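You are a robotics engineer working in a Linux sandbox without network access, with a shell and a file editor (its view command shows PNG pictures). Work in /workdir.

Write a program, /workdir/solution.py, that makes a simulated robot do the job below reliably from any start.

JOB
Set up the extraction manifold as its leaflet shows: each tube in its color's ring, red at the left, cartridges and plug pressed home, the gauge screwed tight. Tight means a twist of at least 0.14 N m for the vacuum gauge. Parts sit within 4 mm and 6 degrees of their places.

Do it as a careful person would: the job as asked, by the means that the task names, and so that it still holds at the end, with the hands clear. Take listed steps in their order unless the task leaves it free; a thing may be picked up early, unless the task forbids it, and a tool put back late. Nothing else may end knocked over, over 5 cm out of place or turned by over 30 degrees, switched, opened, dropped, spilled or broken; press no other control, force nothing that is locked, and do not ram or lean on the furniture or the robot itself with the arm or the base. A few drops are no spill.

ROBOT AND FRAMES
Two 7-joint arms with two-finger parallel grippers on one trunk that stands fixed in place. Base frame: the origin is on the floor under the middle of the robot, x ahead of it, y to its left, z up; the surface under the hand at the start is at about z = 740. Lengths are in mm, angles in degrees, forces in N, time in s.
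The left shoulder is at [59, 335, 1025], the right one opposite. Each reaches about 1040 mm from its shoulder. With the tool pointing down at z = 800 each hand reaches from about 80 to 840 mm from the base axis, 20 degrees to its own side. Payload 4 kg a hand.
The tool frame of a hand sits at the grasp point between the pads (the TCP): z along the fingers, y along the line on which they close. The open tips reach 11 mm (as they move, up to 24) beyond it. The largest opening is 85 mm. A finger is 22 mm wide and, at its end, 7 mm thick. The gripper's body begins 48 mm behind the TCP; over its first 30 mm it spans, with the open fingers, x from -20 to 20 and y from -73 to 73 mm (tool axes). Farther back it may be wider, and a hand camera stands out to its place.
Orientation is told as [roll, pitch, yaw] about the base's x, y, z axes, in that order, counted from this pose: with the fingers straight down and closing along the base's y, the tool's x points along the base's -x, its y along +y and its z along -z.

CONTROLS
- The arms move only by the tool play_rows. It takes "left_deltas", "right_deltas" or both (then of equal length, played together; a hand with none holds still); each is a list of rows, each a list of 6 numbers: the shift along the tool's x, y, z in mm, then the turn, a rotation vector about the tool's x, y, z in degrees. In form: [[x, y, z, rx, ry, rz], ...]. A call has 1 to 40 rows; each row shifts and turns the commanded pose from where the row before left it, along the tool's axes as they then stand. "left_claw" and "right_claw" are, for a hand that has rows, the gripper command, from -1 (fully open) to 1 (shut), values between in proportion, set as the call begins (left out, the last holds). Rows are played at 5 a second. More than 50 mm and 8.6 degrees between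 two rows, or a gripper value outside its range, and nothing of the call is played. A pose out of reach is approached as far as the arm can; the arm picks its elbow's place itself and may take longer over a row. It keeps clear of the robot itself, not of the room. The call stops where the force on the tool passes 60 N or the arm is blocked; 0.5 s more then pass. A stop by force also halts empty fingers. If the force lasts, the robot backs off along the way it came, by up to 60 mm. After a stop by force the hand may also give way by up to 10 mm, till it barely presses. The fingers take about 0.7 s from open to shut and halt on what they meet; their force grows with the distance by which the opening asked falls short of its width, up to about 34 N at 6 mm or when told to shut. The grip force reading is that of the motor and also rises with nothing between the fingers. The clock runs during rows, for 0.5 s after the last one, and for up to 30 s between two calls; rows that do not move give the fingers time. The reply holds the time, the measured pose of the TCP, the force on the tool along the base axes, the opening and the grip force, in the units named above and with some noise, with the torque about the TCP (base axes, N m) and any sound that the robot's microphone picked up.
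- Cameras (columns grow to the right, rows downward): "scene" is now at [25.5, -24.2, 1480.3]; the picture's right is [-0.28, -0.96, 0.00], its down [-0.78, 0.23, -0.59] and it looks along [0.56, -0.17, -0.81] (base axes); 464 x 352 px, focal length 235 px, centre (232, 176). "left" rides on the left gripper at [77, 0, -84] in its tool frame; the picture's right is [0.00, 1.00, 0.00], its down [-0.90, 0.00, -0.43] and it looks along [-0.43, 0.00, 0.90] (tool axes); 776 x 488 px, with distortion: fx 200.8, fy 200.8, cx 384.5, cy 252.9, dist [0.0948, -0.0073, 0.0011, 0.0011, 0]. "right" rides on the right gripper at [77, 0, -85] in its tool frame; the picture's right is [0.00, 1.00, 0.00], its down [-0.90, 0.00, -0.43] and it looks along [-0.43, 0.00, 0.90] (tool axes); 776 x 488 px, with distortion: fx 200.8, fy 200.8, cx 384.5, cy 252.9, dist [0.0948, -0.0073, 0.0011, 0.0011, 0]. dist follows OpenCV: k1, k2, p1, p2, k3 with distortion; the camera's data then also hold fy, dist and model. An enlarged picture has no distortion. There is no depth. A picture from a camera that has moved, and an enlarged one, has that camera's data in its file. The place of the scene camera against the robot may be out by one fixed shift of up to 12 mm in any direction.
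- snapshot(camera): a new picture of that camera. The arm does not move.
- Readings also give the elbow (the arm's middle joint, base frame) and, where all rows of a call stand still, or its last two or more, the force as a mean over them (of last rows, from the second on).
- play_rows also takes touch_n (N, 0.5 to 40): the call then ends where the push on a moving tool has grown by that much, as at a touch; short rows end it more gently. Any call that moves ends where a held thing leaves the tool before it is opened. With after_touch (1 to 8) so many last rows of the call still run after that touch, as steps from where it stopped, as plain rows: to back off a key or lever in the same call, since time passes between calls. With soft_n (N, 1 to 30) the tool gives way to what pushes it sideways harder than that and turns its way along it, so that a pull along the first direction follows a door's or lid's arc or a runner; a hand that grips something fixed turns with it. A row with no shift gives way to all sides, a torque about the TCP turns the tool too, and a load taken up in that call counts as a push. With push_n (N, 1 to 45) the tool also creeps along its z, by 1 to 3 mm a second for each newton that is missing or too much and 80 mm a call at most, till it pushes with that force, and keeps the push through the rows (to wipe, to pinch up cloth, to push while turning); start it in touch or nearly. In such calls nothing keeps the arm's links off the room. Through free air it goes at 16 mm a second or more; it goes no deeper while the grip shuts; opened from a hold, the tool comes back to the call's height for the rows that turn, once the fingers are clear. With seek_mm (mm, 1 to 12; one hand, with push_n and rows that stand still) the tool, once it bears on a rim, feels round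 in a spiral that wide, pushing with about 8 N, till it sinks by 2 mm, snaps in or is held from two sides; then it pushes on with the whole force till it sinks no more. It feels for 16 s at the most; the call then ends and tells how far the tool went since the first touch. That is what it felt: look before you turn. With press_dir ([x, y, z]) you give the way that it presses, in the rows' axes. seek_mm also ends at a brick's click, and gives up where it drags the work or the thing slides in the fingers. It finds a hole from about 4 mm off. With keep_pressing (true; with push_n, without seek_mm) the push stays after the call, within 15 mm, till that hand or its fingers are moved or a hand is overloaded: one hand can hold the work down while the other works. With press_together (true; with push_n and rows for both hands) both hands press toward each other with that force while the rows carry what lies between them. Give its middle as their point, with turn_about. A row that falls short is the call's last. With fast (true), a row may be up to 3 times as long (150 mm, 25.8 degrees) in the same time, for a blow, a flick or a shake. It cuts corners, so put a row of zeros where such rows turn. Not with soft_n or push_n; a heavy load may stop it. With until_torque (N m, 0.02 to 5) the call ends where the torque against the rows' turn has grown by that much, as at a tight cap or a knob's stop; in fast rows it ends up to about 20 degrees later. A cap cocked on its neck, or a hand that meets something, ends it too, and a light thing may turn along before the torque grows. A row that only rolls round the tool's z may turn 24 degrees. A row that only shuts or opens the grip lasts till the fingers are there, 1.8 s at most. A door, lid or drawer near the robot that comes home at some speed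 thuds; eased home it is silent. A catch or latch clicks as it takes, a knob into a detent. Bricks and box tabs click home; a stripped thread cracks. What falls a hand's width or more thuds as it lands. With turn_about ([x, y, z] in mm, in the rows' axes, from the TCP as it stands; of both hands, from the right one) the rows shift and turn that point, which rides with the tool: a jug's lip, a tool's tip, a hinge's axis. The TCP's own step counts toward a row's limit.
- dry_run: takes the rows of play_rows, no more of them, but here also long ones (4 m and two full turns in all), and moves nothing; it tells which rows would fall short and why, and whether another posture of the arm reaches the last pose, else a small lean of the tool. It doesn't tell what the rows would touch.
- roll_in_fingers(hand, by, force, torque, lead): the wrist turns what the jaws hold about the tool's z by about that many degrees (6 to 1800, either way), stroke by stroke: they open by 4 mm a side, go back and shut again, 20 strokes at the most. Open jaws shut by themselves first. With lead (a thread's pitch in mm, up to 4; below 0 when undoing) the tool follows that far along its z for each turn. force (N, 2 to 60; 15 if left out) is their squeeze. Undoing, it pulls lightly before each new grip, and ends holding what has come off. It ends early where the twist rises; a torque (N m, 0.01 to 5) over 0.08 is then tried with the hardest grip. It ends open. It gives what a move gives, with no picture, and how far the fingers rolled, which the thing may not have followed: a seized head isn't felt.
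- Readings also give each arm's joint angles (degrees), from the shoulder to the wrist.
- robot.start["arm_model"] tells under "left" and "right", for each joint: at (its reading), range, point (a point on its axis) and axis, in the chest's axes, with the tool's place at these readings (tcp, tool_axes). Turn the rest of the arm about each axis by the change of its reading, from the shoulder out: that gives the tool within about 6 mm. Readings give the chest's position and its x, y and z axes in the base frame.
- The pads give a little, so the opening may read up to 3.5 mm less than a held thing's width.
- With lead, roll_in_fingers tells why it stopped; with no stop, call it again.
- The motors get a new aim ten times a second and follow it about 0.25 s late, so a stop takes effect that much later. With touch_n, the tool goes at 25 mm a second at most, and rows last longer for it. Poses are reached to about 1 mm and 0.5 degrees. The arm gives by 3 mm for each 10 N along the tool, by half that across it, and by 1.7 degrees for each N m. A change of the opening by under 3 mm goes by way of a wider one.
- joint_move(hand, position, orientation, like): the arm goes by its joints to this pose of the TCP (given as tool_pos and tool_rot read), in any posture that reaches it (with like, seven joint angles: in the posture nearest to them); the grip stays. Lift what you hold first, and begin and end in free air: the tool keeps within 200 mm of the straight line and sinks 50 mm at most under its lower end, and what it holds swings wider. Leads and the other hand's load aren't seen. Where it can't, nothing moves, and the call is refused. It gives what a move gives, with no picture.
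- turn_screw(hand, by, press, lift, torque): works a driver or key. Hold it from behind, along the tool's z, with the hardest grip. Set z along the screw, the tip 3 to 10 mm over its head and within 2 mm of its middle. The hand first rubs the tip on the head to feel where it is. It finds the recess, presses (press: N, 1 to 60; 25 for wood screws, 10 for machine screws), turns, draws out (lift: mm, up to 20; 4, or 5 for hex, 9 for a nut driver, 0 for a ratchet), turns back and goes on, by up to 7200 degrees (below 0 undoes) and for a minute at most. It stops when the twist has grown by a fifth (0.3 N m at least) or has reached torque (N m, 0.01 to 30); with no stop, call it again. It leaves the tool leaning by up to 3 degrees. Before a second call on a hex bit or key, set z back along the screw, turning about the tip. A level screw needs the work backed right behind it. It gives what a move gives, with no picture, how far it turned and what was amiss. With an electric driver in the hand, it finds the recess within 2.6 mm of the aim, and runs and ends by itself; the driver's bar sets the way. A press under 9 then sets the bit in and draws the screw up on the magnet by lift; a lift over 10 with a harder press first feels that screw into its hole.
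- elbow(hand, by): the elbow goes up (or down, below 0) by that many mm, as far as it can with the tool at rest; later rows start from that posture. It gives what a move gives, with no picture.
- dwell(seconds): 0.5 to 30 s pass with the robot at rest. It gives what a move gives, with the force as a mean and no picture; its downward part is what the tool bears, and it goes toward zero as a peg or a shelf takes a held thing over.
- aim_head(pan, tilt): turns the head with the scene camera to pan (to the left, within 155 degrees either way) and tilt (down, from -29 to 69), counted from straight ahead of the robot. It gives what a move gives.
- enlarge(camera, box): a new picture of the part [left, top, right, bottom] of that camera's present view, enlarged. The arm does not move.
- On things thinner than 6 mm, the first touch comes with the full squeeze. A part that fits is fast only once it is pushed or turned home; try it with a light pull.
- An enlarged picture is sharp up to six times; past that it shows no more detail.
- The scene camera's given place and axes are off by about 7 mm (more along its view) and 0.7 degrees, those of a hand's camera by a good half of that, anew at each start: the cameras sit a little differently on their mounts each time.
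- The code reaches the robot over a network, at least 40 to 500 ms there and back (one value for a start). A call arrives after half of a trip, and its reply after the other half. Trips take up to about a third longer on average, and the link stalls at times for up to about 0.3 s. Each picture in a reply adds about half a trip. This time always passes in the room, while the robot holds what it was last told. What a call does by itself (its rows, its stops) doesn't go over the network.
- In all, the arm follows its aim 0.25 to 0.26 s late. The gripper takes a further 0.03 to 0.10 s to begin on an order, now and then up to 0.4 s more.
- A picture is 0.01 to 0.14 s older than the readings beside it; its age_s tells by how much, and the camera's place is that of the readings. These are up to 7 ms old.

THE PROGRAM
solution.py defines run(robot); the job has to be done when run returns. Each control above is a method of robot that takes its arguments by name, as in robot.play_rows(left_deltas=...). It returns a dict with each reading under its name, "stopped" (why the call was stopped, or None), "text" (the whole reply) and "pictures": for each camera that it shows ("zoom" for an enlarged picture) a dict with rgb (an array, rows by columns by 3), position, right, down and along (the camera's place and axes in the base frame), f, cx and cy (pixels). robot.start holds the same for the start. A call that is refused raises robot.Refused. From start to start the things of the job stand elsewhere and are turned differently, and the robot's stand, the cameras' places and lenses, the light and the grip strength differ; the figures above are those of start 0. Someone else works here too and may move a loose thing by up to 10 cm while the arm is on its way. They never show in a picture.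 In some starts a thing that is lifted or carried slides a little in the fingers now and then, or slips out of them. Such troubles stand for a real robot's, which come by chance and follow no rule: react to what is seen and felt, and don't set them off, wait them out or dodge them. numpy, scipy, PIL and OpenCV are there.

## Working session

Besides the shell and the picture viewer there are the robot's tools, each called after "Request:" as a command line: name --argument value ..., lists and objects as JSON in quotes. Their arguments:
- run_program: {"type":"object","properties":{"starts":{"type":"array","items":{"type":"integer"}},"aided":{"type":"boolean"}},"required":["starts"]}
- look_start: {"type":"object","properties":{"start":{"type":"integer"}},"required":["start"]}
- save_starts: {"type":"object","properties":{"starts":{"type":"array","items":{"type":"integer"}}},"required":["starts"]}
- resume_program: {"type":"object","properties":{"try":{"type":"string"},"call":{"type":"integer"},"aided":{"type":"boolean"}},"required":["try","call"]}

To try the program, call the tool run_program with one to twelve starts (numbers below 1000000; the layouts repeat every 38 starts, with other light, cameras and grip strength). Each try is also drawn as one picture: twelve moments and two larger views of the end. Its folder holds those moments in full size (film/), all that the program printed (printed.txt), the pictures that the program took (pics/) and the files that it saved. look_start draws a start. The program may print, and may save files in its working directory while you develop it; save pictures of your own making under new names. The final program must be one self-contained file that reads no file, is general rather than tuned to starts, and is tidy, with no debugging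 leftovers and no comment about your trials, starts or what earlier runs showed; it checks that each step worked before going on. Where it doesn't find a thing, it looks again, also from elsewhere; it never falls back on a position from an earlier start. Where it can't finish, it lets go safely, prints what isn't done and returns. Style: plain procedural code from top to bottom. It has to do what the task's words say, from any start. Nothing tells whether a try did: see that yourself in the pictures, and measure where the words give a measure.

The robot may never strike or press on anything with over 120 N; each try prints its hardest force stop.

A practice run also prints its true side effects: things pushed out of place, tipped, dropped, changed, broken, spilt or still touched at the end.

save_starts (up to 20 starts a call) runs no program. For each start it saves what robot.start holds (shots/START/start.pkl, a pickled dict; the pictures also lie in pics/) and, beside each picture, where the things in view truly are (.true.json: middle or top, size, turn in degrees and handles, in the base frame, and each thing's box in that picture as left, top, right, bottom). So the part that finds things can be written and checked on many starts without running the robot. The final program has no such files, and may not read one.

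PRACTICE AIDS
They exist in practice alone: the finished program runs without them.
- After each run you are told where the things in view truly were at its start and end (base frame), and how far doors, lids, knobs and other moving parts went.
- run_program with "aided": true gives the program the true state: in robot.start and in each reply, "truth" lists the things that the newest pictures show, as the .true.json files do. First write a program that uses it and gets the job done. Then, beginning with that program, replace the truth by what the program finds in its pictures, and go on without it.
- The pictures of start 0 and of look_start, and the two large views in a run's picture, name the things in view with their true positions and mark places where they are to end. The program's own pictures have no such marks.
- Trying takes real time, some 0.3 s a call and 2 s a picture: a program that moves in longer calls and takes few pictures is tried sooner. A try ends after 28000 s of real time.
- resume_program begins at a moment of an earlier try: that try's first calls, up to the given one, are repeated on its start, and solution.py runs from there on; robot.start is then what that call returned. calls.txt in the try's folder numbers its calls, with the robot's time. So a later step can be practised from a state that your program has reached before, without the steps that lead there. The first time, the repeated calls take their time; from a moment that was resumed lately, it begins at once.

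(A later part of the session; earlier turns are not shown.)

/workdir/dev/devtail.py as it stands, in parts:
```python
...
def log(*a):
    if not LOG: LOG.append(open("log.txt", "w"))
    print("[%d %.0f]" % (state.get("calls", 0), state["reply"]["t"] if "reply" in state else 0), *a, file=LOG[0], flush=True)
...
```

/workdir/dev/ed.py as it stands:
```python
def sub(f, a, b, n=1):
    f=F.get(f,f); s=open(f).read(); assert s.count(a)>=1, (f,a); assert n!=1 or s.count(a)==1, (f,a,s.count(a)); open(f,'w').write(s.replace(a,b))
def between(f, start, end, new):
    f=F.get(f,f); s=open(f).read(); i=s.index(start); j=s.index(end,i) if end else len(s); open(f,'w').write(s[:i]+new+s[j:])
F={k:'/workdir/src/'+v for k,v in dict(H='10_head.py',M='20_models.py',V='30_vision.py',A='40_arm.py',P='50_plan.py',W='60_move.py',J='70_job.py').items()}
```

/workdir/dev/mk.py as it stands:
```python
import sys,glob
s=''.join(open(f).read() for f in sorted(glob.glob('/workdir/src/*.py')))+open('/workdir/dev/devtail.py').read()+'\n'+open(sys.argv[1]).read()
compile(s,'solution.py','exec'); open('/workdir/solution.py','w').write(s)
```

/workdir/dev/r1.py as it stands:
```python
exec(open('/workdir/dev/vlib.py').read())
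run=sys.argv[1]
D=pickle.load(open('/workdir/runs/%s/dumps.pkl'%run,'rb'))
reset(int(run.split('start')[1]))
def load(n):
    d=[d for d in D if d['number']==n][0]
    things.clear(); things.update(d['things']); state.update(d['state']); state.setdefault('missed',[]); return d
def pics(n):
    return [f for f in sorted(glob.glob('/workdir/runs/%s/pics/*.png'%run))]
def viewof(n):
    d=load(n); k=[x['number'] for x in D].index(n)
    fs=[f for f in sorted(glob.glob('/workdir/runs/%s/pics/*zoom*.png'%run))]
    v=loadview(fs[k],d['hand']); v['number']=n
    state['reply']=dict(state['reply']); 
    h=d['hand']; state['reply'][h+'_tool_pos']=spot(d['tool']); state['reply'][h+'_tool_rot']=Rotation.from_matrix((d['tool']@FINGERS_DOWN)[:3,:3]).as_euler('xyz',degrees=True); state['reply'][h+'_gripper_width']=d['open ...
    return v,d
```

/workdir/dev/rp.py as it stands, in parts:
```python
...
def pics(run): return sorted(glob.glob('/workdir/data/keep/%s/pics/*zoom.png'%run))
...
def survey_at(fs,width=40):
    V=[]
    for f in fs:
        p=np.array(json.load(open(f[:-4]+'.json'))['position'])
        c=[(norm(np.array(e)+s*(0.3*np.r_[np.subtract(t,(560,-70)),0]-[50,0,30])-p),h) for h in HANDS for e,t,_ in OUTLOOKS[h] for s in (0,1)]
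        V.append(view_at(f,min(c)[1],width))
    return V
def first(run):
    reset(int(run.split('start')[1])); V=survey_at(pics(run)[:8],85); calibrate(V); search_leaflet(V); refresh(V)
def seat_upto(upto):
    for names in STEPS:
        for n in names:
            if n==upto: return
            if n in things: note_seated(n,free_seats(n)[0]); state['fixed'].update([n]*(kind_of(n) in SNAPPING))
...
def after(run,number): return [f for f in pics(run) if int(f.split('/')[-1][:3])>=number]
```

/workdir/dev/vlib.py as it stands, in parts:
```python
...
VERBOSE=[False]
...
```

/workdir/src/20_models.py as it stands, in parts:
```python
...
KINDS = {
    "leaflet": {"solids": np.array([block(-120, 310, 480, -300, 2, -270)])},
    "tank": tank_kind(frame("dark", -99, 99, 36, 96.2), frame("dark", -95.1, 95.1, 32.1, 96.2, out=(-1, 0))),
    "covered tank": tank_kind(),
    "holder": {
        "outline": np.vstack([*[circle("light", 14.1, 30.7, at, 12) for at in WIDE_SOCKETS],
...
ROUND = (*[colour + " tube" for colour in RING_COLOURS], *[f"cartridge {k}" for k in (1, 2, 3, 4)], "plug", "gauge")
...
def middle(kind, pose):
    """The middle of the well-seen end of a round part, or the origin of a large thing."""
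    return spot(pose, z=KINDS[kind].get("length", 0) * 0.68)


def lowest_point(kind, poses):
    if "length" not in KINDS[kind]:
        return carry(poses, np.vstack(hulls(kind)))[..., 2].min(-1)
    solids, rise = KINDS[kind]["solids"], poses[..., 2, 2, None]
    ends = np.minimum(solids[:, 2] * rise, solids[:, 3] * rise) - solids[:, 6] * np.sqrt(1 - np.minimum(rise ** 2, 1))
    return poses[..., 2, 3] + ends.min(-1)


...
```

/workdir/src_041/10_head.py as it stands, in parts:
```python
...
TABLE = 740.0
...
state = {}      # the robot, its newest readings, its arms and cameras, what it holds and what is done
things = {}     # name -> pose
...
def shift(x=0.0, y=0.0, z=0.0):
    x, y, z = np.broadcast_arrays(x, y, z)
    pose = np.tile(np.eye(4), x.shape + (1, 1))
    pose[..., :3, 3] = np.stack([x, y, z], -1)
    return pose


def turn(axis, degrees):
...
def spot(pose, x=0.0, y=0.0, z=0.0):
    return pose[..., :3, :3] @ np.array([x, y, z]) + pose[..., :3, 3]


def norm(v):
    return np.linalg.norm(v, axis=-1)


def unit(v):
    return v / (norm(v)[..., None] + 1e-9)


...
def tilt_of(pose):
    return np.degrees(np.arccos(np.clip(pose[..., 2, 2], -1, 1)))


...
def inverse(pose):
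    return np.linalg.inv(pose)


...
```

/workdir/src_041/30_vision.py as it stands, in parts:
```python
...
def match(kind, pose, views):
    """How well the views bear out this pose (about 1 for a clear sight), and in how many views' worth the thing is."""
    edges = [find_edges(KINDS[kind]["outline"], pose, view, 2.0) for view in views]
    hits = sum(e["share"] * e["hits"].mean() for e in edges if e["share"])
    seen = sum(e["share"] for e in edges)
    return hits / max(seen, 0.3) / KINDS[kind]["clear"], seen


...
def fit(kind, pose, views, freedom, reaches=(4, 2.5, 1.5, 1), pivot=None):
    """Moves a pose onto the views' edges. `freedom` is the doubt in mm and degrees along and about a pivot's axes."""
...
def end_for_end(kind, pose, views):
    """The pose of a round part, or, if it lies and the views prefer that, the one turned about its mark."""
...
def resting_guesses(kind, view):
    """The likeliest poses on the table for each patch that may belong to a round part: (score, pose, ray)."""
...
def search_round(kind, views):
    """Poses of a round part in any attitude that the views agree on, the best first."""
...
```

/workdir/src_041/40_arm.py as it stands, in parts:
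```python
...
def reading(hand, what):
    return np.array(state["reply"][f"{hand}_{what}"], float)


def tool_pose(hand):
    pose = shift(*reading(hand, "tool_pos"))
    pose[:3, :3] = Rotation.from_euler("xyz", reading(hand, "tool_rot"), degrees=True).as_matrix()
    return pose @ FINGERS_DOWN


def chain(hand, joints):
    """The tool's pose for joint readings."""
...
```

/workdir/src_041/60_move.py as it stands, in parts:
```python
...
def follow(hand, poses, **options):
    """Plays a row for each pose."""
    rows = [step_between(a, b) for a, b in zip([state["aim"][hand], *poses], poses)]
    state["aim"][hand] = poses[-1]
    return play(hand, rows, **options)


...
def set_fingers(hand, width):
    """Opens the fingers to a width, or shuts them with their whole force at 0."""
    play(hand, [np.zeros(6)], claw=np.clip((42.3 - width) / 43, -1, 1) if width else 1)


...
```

```bash
cd /workdir; export OMP_NUM_THREADS=1 OPENBLAS_NUM_THREADS=1; cat > /tmp/r2.py <<'EOF'
exec(open('/workdir/dev/rp.py').read())
run='041_start222'; first(run); seat_upto('plug'); things.pop('plug'); state['attempt']=0
sets=[pics('045_start222')[:8]]+[after(run,307)[k:k+8] for k in (0,8,16,24)]
VERBOSE[0]=True
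for fs in sets:
    V=survey_at(fs)
    G=[g for v in V for g in resting_guesses('plug',v) if norm(middle('plug',g[1])[:2]-(666,-112))<25]
    print([(round(g[0],2),round(tilt_of(g[1]))) for g in G])
    search_round('plug',V)
EOF
python /tmp/r2.py
```

```text
[(np.float64(1.0), 14), (np.float64(1.0), 52), (np.float64(1.0), 88), (np.float64(1.0), 0), (np.float64(1.0), 14), (np.float64(1.0), 14), (np.float64(1.0), 0), (np.float64(1.0), 14), (np.float64(1.0), 14), (np.float64(1.0), 0), (np.float64(1.0), 14), (np.float64(1.0), 14), (np.float64(1.0), 0), (np.float64(1.0), 52), (np.float64(1.0), 14), (np.float64(1.0), 0), (np.float64(1.0), 14), (np.float64(1.0), 14), (np.float64(1.0), 0), (np.float64(1.0), 14), (np.float64(1.0), 14)]
search plug [(0.49, [662.0, -112.0, 758.0]), (0.45, [662.0, -105.0, 762.0]), (0.45, [668.0, -116.0, 752.0]), (0.41, [665.0, -107.0, 770.0]), (0.37, [667.0, -111.0, 750.0]), (0.37, [664.0, -108.0, 771.0])]
[(np.float64(1.0), 180), (np.float64(1.0), 70), (np.float64(1.0), 14), (np.float64(1.0), 0), (np.float64(1.0), 14), (np.float64(1.0), 14), (np.float64(1.0), 0), (np.float64(1.0), 14), (np.float64(1.0), 14), (np.float64(1.0), 0), (np.float64(1.0), 14), (np.float64(1.0), 14), (np.float64(1.0), 0), (np.float64(1.0), 14), (np.float64(1.0), 14), (np.float64(1.0), 0), (np.float64(1.0), 14), (np.float64(1.0), 14), (np.float64(1.0), 0), (np.float64(1.0), 14), (np.float64(1.0), 14)]
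search plug [(0.97, [666.0, -112.0, 750.0]), (0.4, [664.0, -107.0, 770.0]), (0.38, [664.0, -107.0, 771.0]), (0.38, [664.0, -107.0, 773.0]), (0.36, [663.0, -117.0, 777.0]), (0.35, [665.0, -113.0, 751.0])]
[(np.float64(1.0), 70), (np.float64(1.0), 180), (np.float64(1.0), 14), (np.float64(1.0), 0), (np.float64(1.0), 14), (np.float64(1.0), 14), (np.float64(1.0), 0), (np.float64(1.0), 14), (np.float64(1.0), 14), (np.float64(1.0), 0), (np.float64(1.0), 14), (np.float64(1.0), 14), (np.float64(1.0), 52), (np.float64(1.0), 88), (np.float64(1.0), 14), (np.float64(1.0), 0), (np.float64(1.0), 14), (np.float64(1.0), 14), (np.float64(1.0), 0), (np.float64(1.0), 14), (np.float64(1.0), 14)]
search plug [(0.95, [666.0, -112.0, 750.0]), (0.54, [667.0, -114.0, 754.0]), (0.51, [663.0, -105.0, 762.0]), (0.5, [667.0, -107.0, 754.0]), (0.44, [662.0, -105.0, 763.0]), (0.41, [664.0, -107.0, 771.0])]
[(np.float64(1.0), 0), (np.float64(1.0), 14), (np.float64(1.0), 14), (np.float64(1.0), 0), (np.float64(1.0), 14), (np.float64(1.0), 14), (np.float64(1.0), 0), (np.float64(1.0), 14), (np.float64(1.0), 14), (np.float64(1.0), 0), (np.float64(1.0), 14), (np.float64(1.0), 14), (np.float64(1.0), 0), (np.float64(1.0), 14), (np.float64(1.0), 14), (np.float64(1.0), 0), (np.float64(1.0), 14), (np.float64(1.0), 14), (np.float64(1.0), 0), (np.float64(1.0), 14), (np.float64(1.0), 14)]
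search plug [(0.37, [664.0, -107.0, 772.0]), (0.37, [664.0, -107.0, 773.0]), (0.35, [664.0, -107.0, 774.0]), (0.35, [664.0, -116.0, 775.0]), (0.33, [660.0, -110.0, 764.0]), (0.31, [664.0, -116.0, 775.0])]
[(np.float64(1.0), 88), (np.float64(1.0), 14), (np.float64(1.0), 0), (np.float64(1.0), 0), (np.float64(1.0), 14), (np.float64(1.0), 14), (np.float64(1.0), 0), (np.float64(1.0), 14), (np.float64(1.0), 14), (np.float64(1.0), 0), (np.float64(1.0), 14), (np.float64(1.0), 14), (np.float64(1.0), 0), (np.float64(1.0), 52), (np.float64(1.0), 14), (np.float64(1.0), 0), (np.float64(1.0), 14), (np.float64(1.0), 14), (np.float64(1.0), 0), (np.float64(1.0), 14), (np.float64(1.0), 14)]
search plug [(0.46, [663.0, -116.0, 756.0]), (0.45, [662.0, -105.0, 762.0]), (0.42, [664.0, -107.0, 770.0]), (0.38, [664.0, -107.0, 771.0]), (0.36, [659.0, -121.0, 764.0]), (0.33, [664.0, -116.0, 776.0])]
```

```bash
cd /workdir; export OMP_NUM_THREADS=1 OPENBLAS_NUM_THREADS=1; cat > /tmp/e5.py <<'EOF'
exec(open('/workdir/dev/ed.py').read())
between('V','def end_for_end','def spot_rays','''def end_for_end(kind, pose, views):
    """A round part's pose, turned about its mark if it stands sunk into the table, or lies and fits better so."""
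    sunk = tilt_of(pose) < 45 and lowest_point(kind, pose) < TABLE - 5
    if not sunk and not 45 < tilt_of(pose) < 135:
        return pose
    mark = shift(z=KINDS[kind]["marks"][0][2])
    turned = fit(kind, pose @ mark @ turn("y", 180) @ inverse(mark), views, np.array([2, 2, 2, 5, 5, 5]))
    return turned if sunk or match(kind, turned, views)[0] > match(kind, pose, views)[0] + 0.03 else pose


''')
EOF
python /tmp/e5.py; python /tmp/r2.py | grep search; sed -n 1,50p dev/x_small.py; cat dev/fa.py
```

```text
search plug [(0.95, [666.0, -112.0, 750.0]), (0.95, [666.0, -112.0, 750.0]), (0.95, [666.0, -112.0, 750.0]), (0.95, [666.0, -112.0, 750.0]), (0.95, [666.0, -112.0, 750.0]), (0.95, [666.0, -112.0, 750.0])]
search plug [(0.98, [666.0, -112.0, 751.0]), (0.97, [666.0, -112.0, 751.0]), (0.97, [666.0, -112.0, 751.0]), (0.97, [666.0, -112.0, 751.0]), (0.97, [666.0, -112.0, 751.0]), (0.97, [666.0, -112.0, 750.0])]
search plug [(0.95, [666.0, -112.0, 750.0]), (0.95, [666.0, -112.0, 750.0]), (0.95, [666.0, -112.0, 750.0]), (0.95, [666.0, -112.0, 750.0]), (0.95, [666.0, -112.0, 750.0]), (0.95, [666.0, -112.0, 750.0])]
search plug [(0.95, [666.0, -112.0, 751.0]), (0.95, [666.0, -112.0, 751.0]), (0.95, [666.0, -112.0, 751.0]), (0.95, [666.0, -112.0, 751.0]), (0.95, [666.0, -112.0, 751.0]), (0.37, [664.0, -107.0, 772.0])]
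search plug [(0.95, [666.0, -112.0, 750.0]), (0.95, [666.0, -112.0, 750.0]), (0.95, [666.0, -112.0, 750.0]), (0.94, [666.0, -112.0, 750.0]), (0.94, [666.0, -112.0, 750.0]), (0.46, [663.0, -116.0, 756.0])]
# fault injection: opens the fingers in mid-carry, for some of the small parts
RNG=[None]; LEFT={}
plain_swing=swing
def swing(hand,pose,joints):
    name=state['held']
    if RNG[0] is None:
        rng=RNG[0]=np.random.default_rng(int(abs(state['robot'].start['left_tool_pos'][0]*10)))
        LEFT.update({ROUND[rng.integers(4)]:1, ROUND[4+rng.integers(4)]:1, ROUND[8+rng.integers(2)]:1})
    rng=RNG[0]
    if name and hand==state['hand'] and LEFT.get(name,0)>0 and rng.random()<.6:
        LEFT[name]-=1
        part=rng.uniform(.1,.9)
        q=reading(hand,'joint angles'); q=q+part*(joints-q); plain_swing(hand,chain(hand,q),q)
        way=unit((spot(pose)-spot(tool_pose(hand)))*(1,1,0))*rng.uniform(0,15)
        log('DROP',name,spot(things[name]),way); state['held']=None
        follow(hand,[shift(*(way*j+(0,0,3*j)))@state['aim'][hand] for j in (1,2,3)],claw=-0.4)
        state['held']=name; set_fingers(hand,0)
    plain_swing(hand,pose,joints)
# fa.py : search_fallen on the kept surveys with fallen things
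import sys
rows=[]
for run,lo,hi in (('028_start66',165,181),('028_start66',204,220),('029_start77',-16,-8),('029_start81',-16,-8),('029_start85',-16,-8),('029_start80',-8,None)):
    sys.argv=['x',run]; exec(open('/workdir/dev/r1.py').read())
    ns=[d['number'] for d in D]; ns=[n for n in ns if lo<=n<=hi] if lo>0 else ns[lo:hi]
    V=[]
    for n in ns:
        v,d=viewof(n); V.append(past_fingers(v))
    T={t['name']:t for x in D if x['number'] in ns for t in x['truth']}
    VERBOSE[0]=True
    for name,key,z in (('rack','tube rack',40),('lid','manifold lid',27)):
        t=time.time(); print(run,name,T[key]['centre'],T[key]['tilt']); p=search_fallen('fallen '+name,V)
        if p is not None:
            print('   err',spot(p,z=z)-T[key]['centre'],'%.1f'%tilt_of(p),'%.1fs'%(time.time()-t),np.round([match('fallen '+name,p,[v]) for v in V],1).tolist())
            if T[key]['tilt']>5:
                best=sorted(V,key=lambda v:-match('fallen '+name,p,[v])[1])[:2]
                rows+=[patch(v,[('fallen '+name,p)],spot(p,z=z),125,size=380) for v in best]
rows+=[rows[0]*0]*16
Image.fromarray(np.vstack([np.hstack(rows[k:k+4]) for k in (0,4,8,12)])).save('/tmp/m.png')
```

```bash
cd /workdir; for f in runs/0{18,19,20,21,22,23,24,25,26,27,28,32,33,36,37,39,44,45}_*/log.txt; do [ -f $f ] || continue; grep -n "slipped out" $f | while IFS=: read n rest; do echo "$f $(head -$n $f | grep -v '^  \|refresh\|\]     \[' | tail -6 | cut -c1-42 | tr '\n' '|')"; done; done | cut -c6-300; ls runs/0{18,19,20,21,22,23,24,25,26,27,28,32,33,36}_*/log.txt 2>/dev/null | wc -l; grep -c "slipped" runs/03[8]*/printed.txt runs/04[01]*/printed.txt | grep -v ":0"; grep -h "Trying" runs/03[8]*/printed.txt runs/04[01]*/printed.txt | grep -v "no grip" | sort | uniq -c | sort -rn
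```

```text
020_start22/log.txt [189 419]   ! [] stopped in row 21 (right |[189 419] lowered -2.7 off [-0.2  0.5] [0.|[190 422] pressed 13 {} [ 399.  -240.7  91|[190 422] eased 0.0 [-0.1  2.4  0.9]|[191 432]   ! ['heard: thud'] stopped in r|[191 432] SETBACK the cartridge 3 has slip|
022_start48/log.txt [23 78] track rack [[0.99, 1.0]] [0.4 0.  |[25 84] at rack [-0.2  0.7  0.2 -0.2 -0.2 |[26 86] grip 24.0 34.8 [ 0.  -0.8  0.6]|[27 89] put cost 2.7|[27 89] route 0 [0.]|[28 91] SETBACK the rack has slipped out o|
022_start64/log.txt [178 415] route 0 [0.]|[179 421] route 2 [-5. -3.  0.]|[184 429] track cartridge 2 [[1.19, 1.0]] |[186 435] at cartridge 2 [-0.3 -0.2  0.4 -|[187 436] grip 15.6 33.8 [ 0.  -0.5 -0.3]|[188 438] SETBACK the cartridge 2 has slip|
028_start66/log.txt [159 430] at lid [ 0.5  0.7 -0.   0.1  0.1|[160 431] grip 26.0 40.8 [-0.5 -0.5  0.9]|[161 434] put cost 0.5|[161 434] route 0|[162 436]   ! ['heard: thud'] |[162 436] SETBACK the lid has slipped out |
028_start72/log.txt [238 613] grip 20.8 37.6 [ 0.4 -0.4  1. ]|[239 616] put cost 1.9|[239 616] route 4|[240 619] REFUSED right [ 22.2  33.5  25.6|[241 623]   ! ['heard: thud'] stopped (rig|[241 623] SETBACK the cartridge 4 has slip|
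032_start115/log.txt [319 763] at gauge [-0.2  0.5 -0.6  0.  -0|[320 764] grip 39.5 25.8 [-0.4  0.2  1. ]|[321 767] put cost 1.0|[321 767] route 4|[322 768]   ! [] stopped (right hand): the|[323 769] SETBACK the gauge has slipped ou|
032_start119/log.txt [308 776] at gauge [-0.2 -0.6  0.1  0.1  0|[309 778] grip 39.4 27.1 [-0.2  0.1  0.2]|[310 780] put cost 0.7|[310 780] route 0|[311 781]   ! [] stopped (left hand): the |[312 782] SETBACK the gauge has slipped ou|
032_start119/log.txt [339 860] grip 39.5 27.5 [ 0.2 -0.3  0.1]|[340 863] put cost 1.0|[340 863] route 0|[341 864]   ! ['heard: thud'] |[342 866]   ! [] stopped (left hand): the |[343 867] SETBACK the gauge has slipped ou|
044_start220/log.txt [26 431] route 0|[29 440] route 0|[30 450] side view 0.59 [614.9  22.5 972.4|[32 450] held held fallen lid [[0.76, 0.91|[35 458]   ! [] stopped in row 12 (right h|[36 459] SETBACK the lid has slipped out o|
89
runs/038_start192/printed.txt:1
runs/040_start213/printed.txt:1
runs/041_start220/printed.txt:1
runs/041_start222/printed.txt:1
      5 Trying again: the lid is not where it was.
      2 Trying again: the lid has slipped out of the fingers.
      1 Trying again: the rack is not where it was.
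      1 Trying again: the rack has slipped out of the fingers.
      1 Trying again: the rack has slid in the fingers.
      1 Trying again: the plug is not where it was.
      1 Trying again: the plug has slipped out of the fingers.
      1 Trying again: the gauge is not where it was.
      1 Trying again: the fingers did not get hold of the gauge.
      1 Trying again: the fingers did not get hold of the cartridge 4.
      1 Trying again: the fingers did not get hold of the cartridge 3.
      1 Trying again: the fingers did not get hold of the cartridge 2.
      1 Trying again: the cartridge 4 is not where it was.
      1 Trying again: the cartridge 2 is not where it was.
```

```bash
cd /workdir; export OMP_NUM_THREADS=1 OPENBLAS_NUM_THREADS=1; cat > dev/x_early.py <<'EOF'
# fault injection: opens the fingers early in the carry, for four parts a start
RNG=[None]; LEFT={}
PATIENCE=9
plain_swing=swing
def swing(hand,pose,joints):
    name=state['held']
    if RNG[0] is None:
        rng=RNG[0]=np.random.default_rng(int(abs(state['robot'].start['left_tool_pos'][0]*10)))
        LEFT.update({('rack','lid','lid')[rng.integers(3)]:1, ROUND[rng.integers(4)]:1, ROUND[4+rng.integers(4)]:1, ROUND[8+rng.integers(2)]:1})
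    rng=RNG[0]
    if name and hand==state['hand'] and LEFT.get(name,0)>0:
        far=norm((spot(pose)-spot(tool_pose(hand)))[:2])>60
        if far or rng.random()<.6:
            LEFT[name]-=1
            part=rng.uniform(.1,.4) if far else rng.uniform(.4,.95)
            q=reading(hand,'joint angles'); q=q+part*(joints-q); plain_swing(hand,chain(hand,q),q)
            way=unit((spot(pose)-spot(tool_pose(hand)))*(1,1,0))*rng.uniform(0,20)
            log('DROP',name,spot(things[name]),way); state['held']=None
            follow(hand,[shift(*(way*j+(0,0,3*j)))@state['aim'][hand] for j in (1,2,3)],claw=-0.4)
            state['held']=name; set_fingers(hand,0)
    plain_swing(hand,pose,joints)
EOF
python dev/mk.py dev/x_early.py; ps aux --sort=-rss | head -3 | cut -c1-150
```

```text
USER       PID %CPU %MEM    VSZ   RSS TTY      STAT START   TIME COMMAND
root         1  0.4  0.3  67664 14584 ?        S<Ll Dec22   4:39 /process_api --firecracker-init --addr 0.0.0.0:2024 --max-ws-buffer-size 32768 --bloc
```

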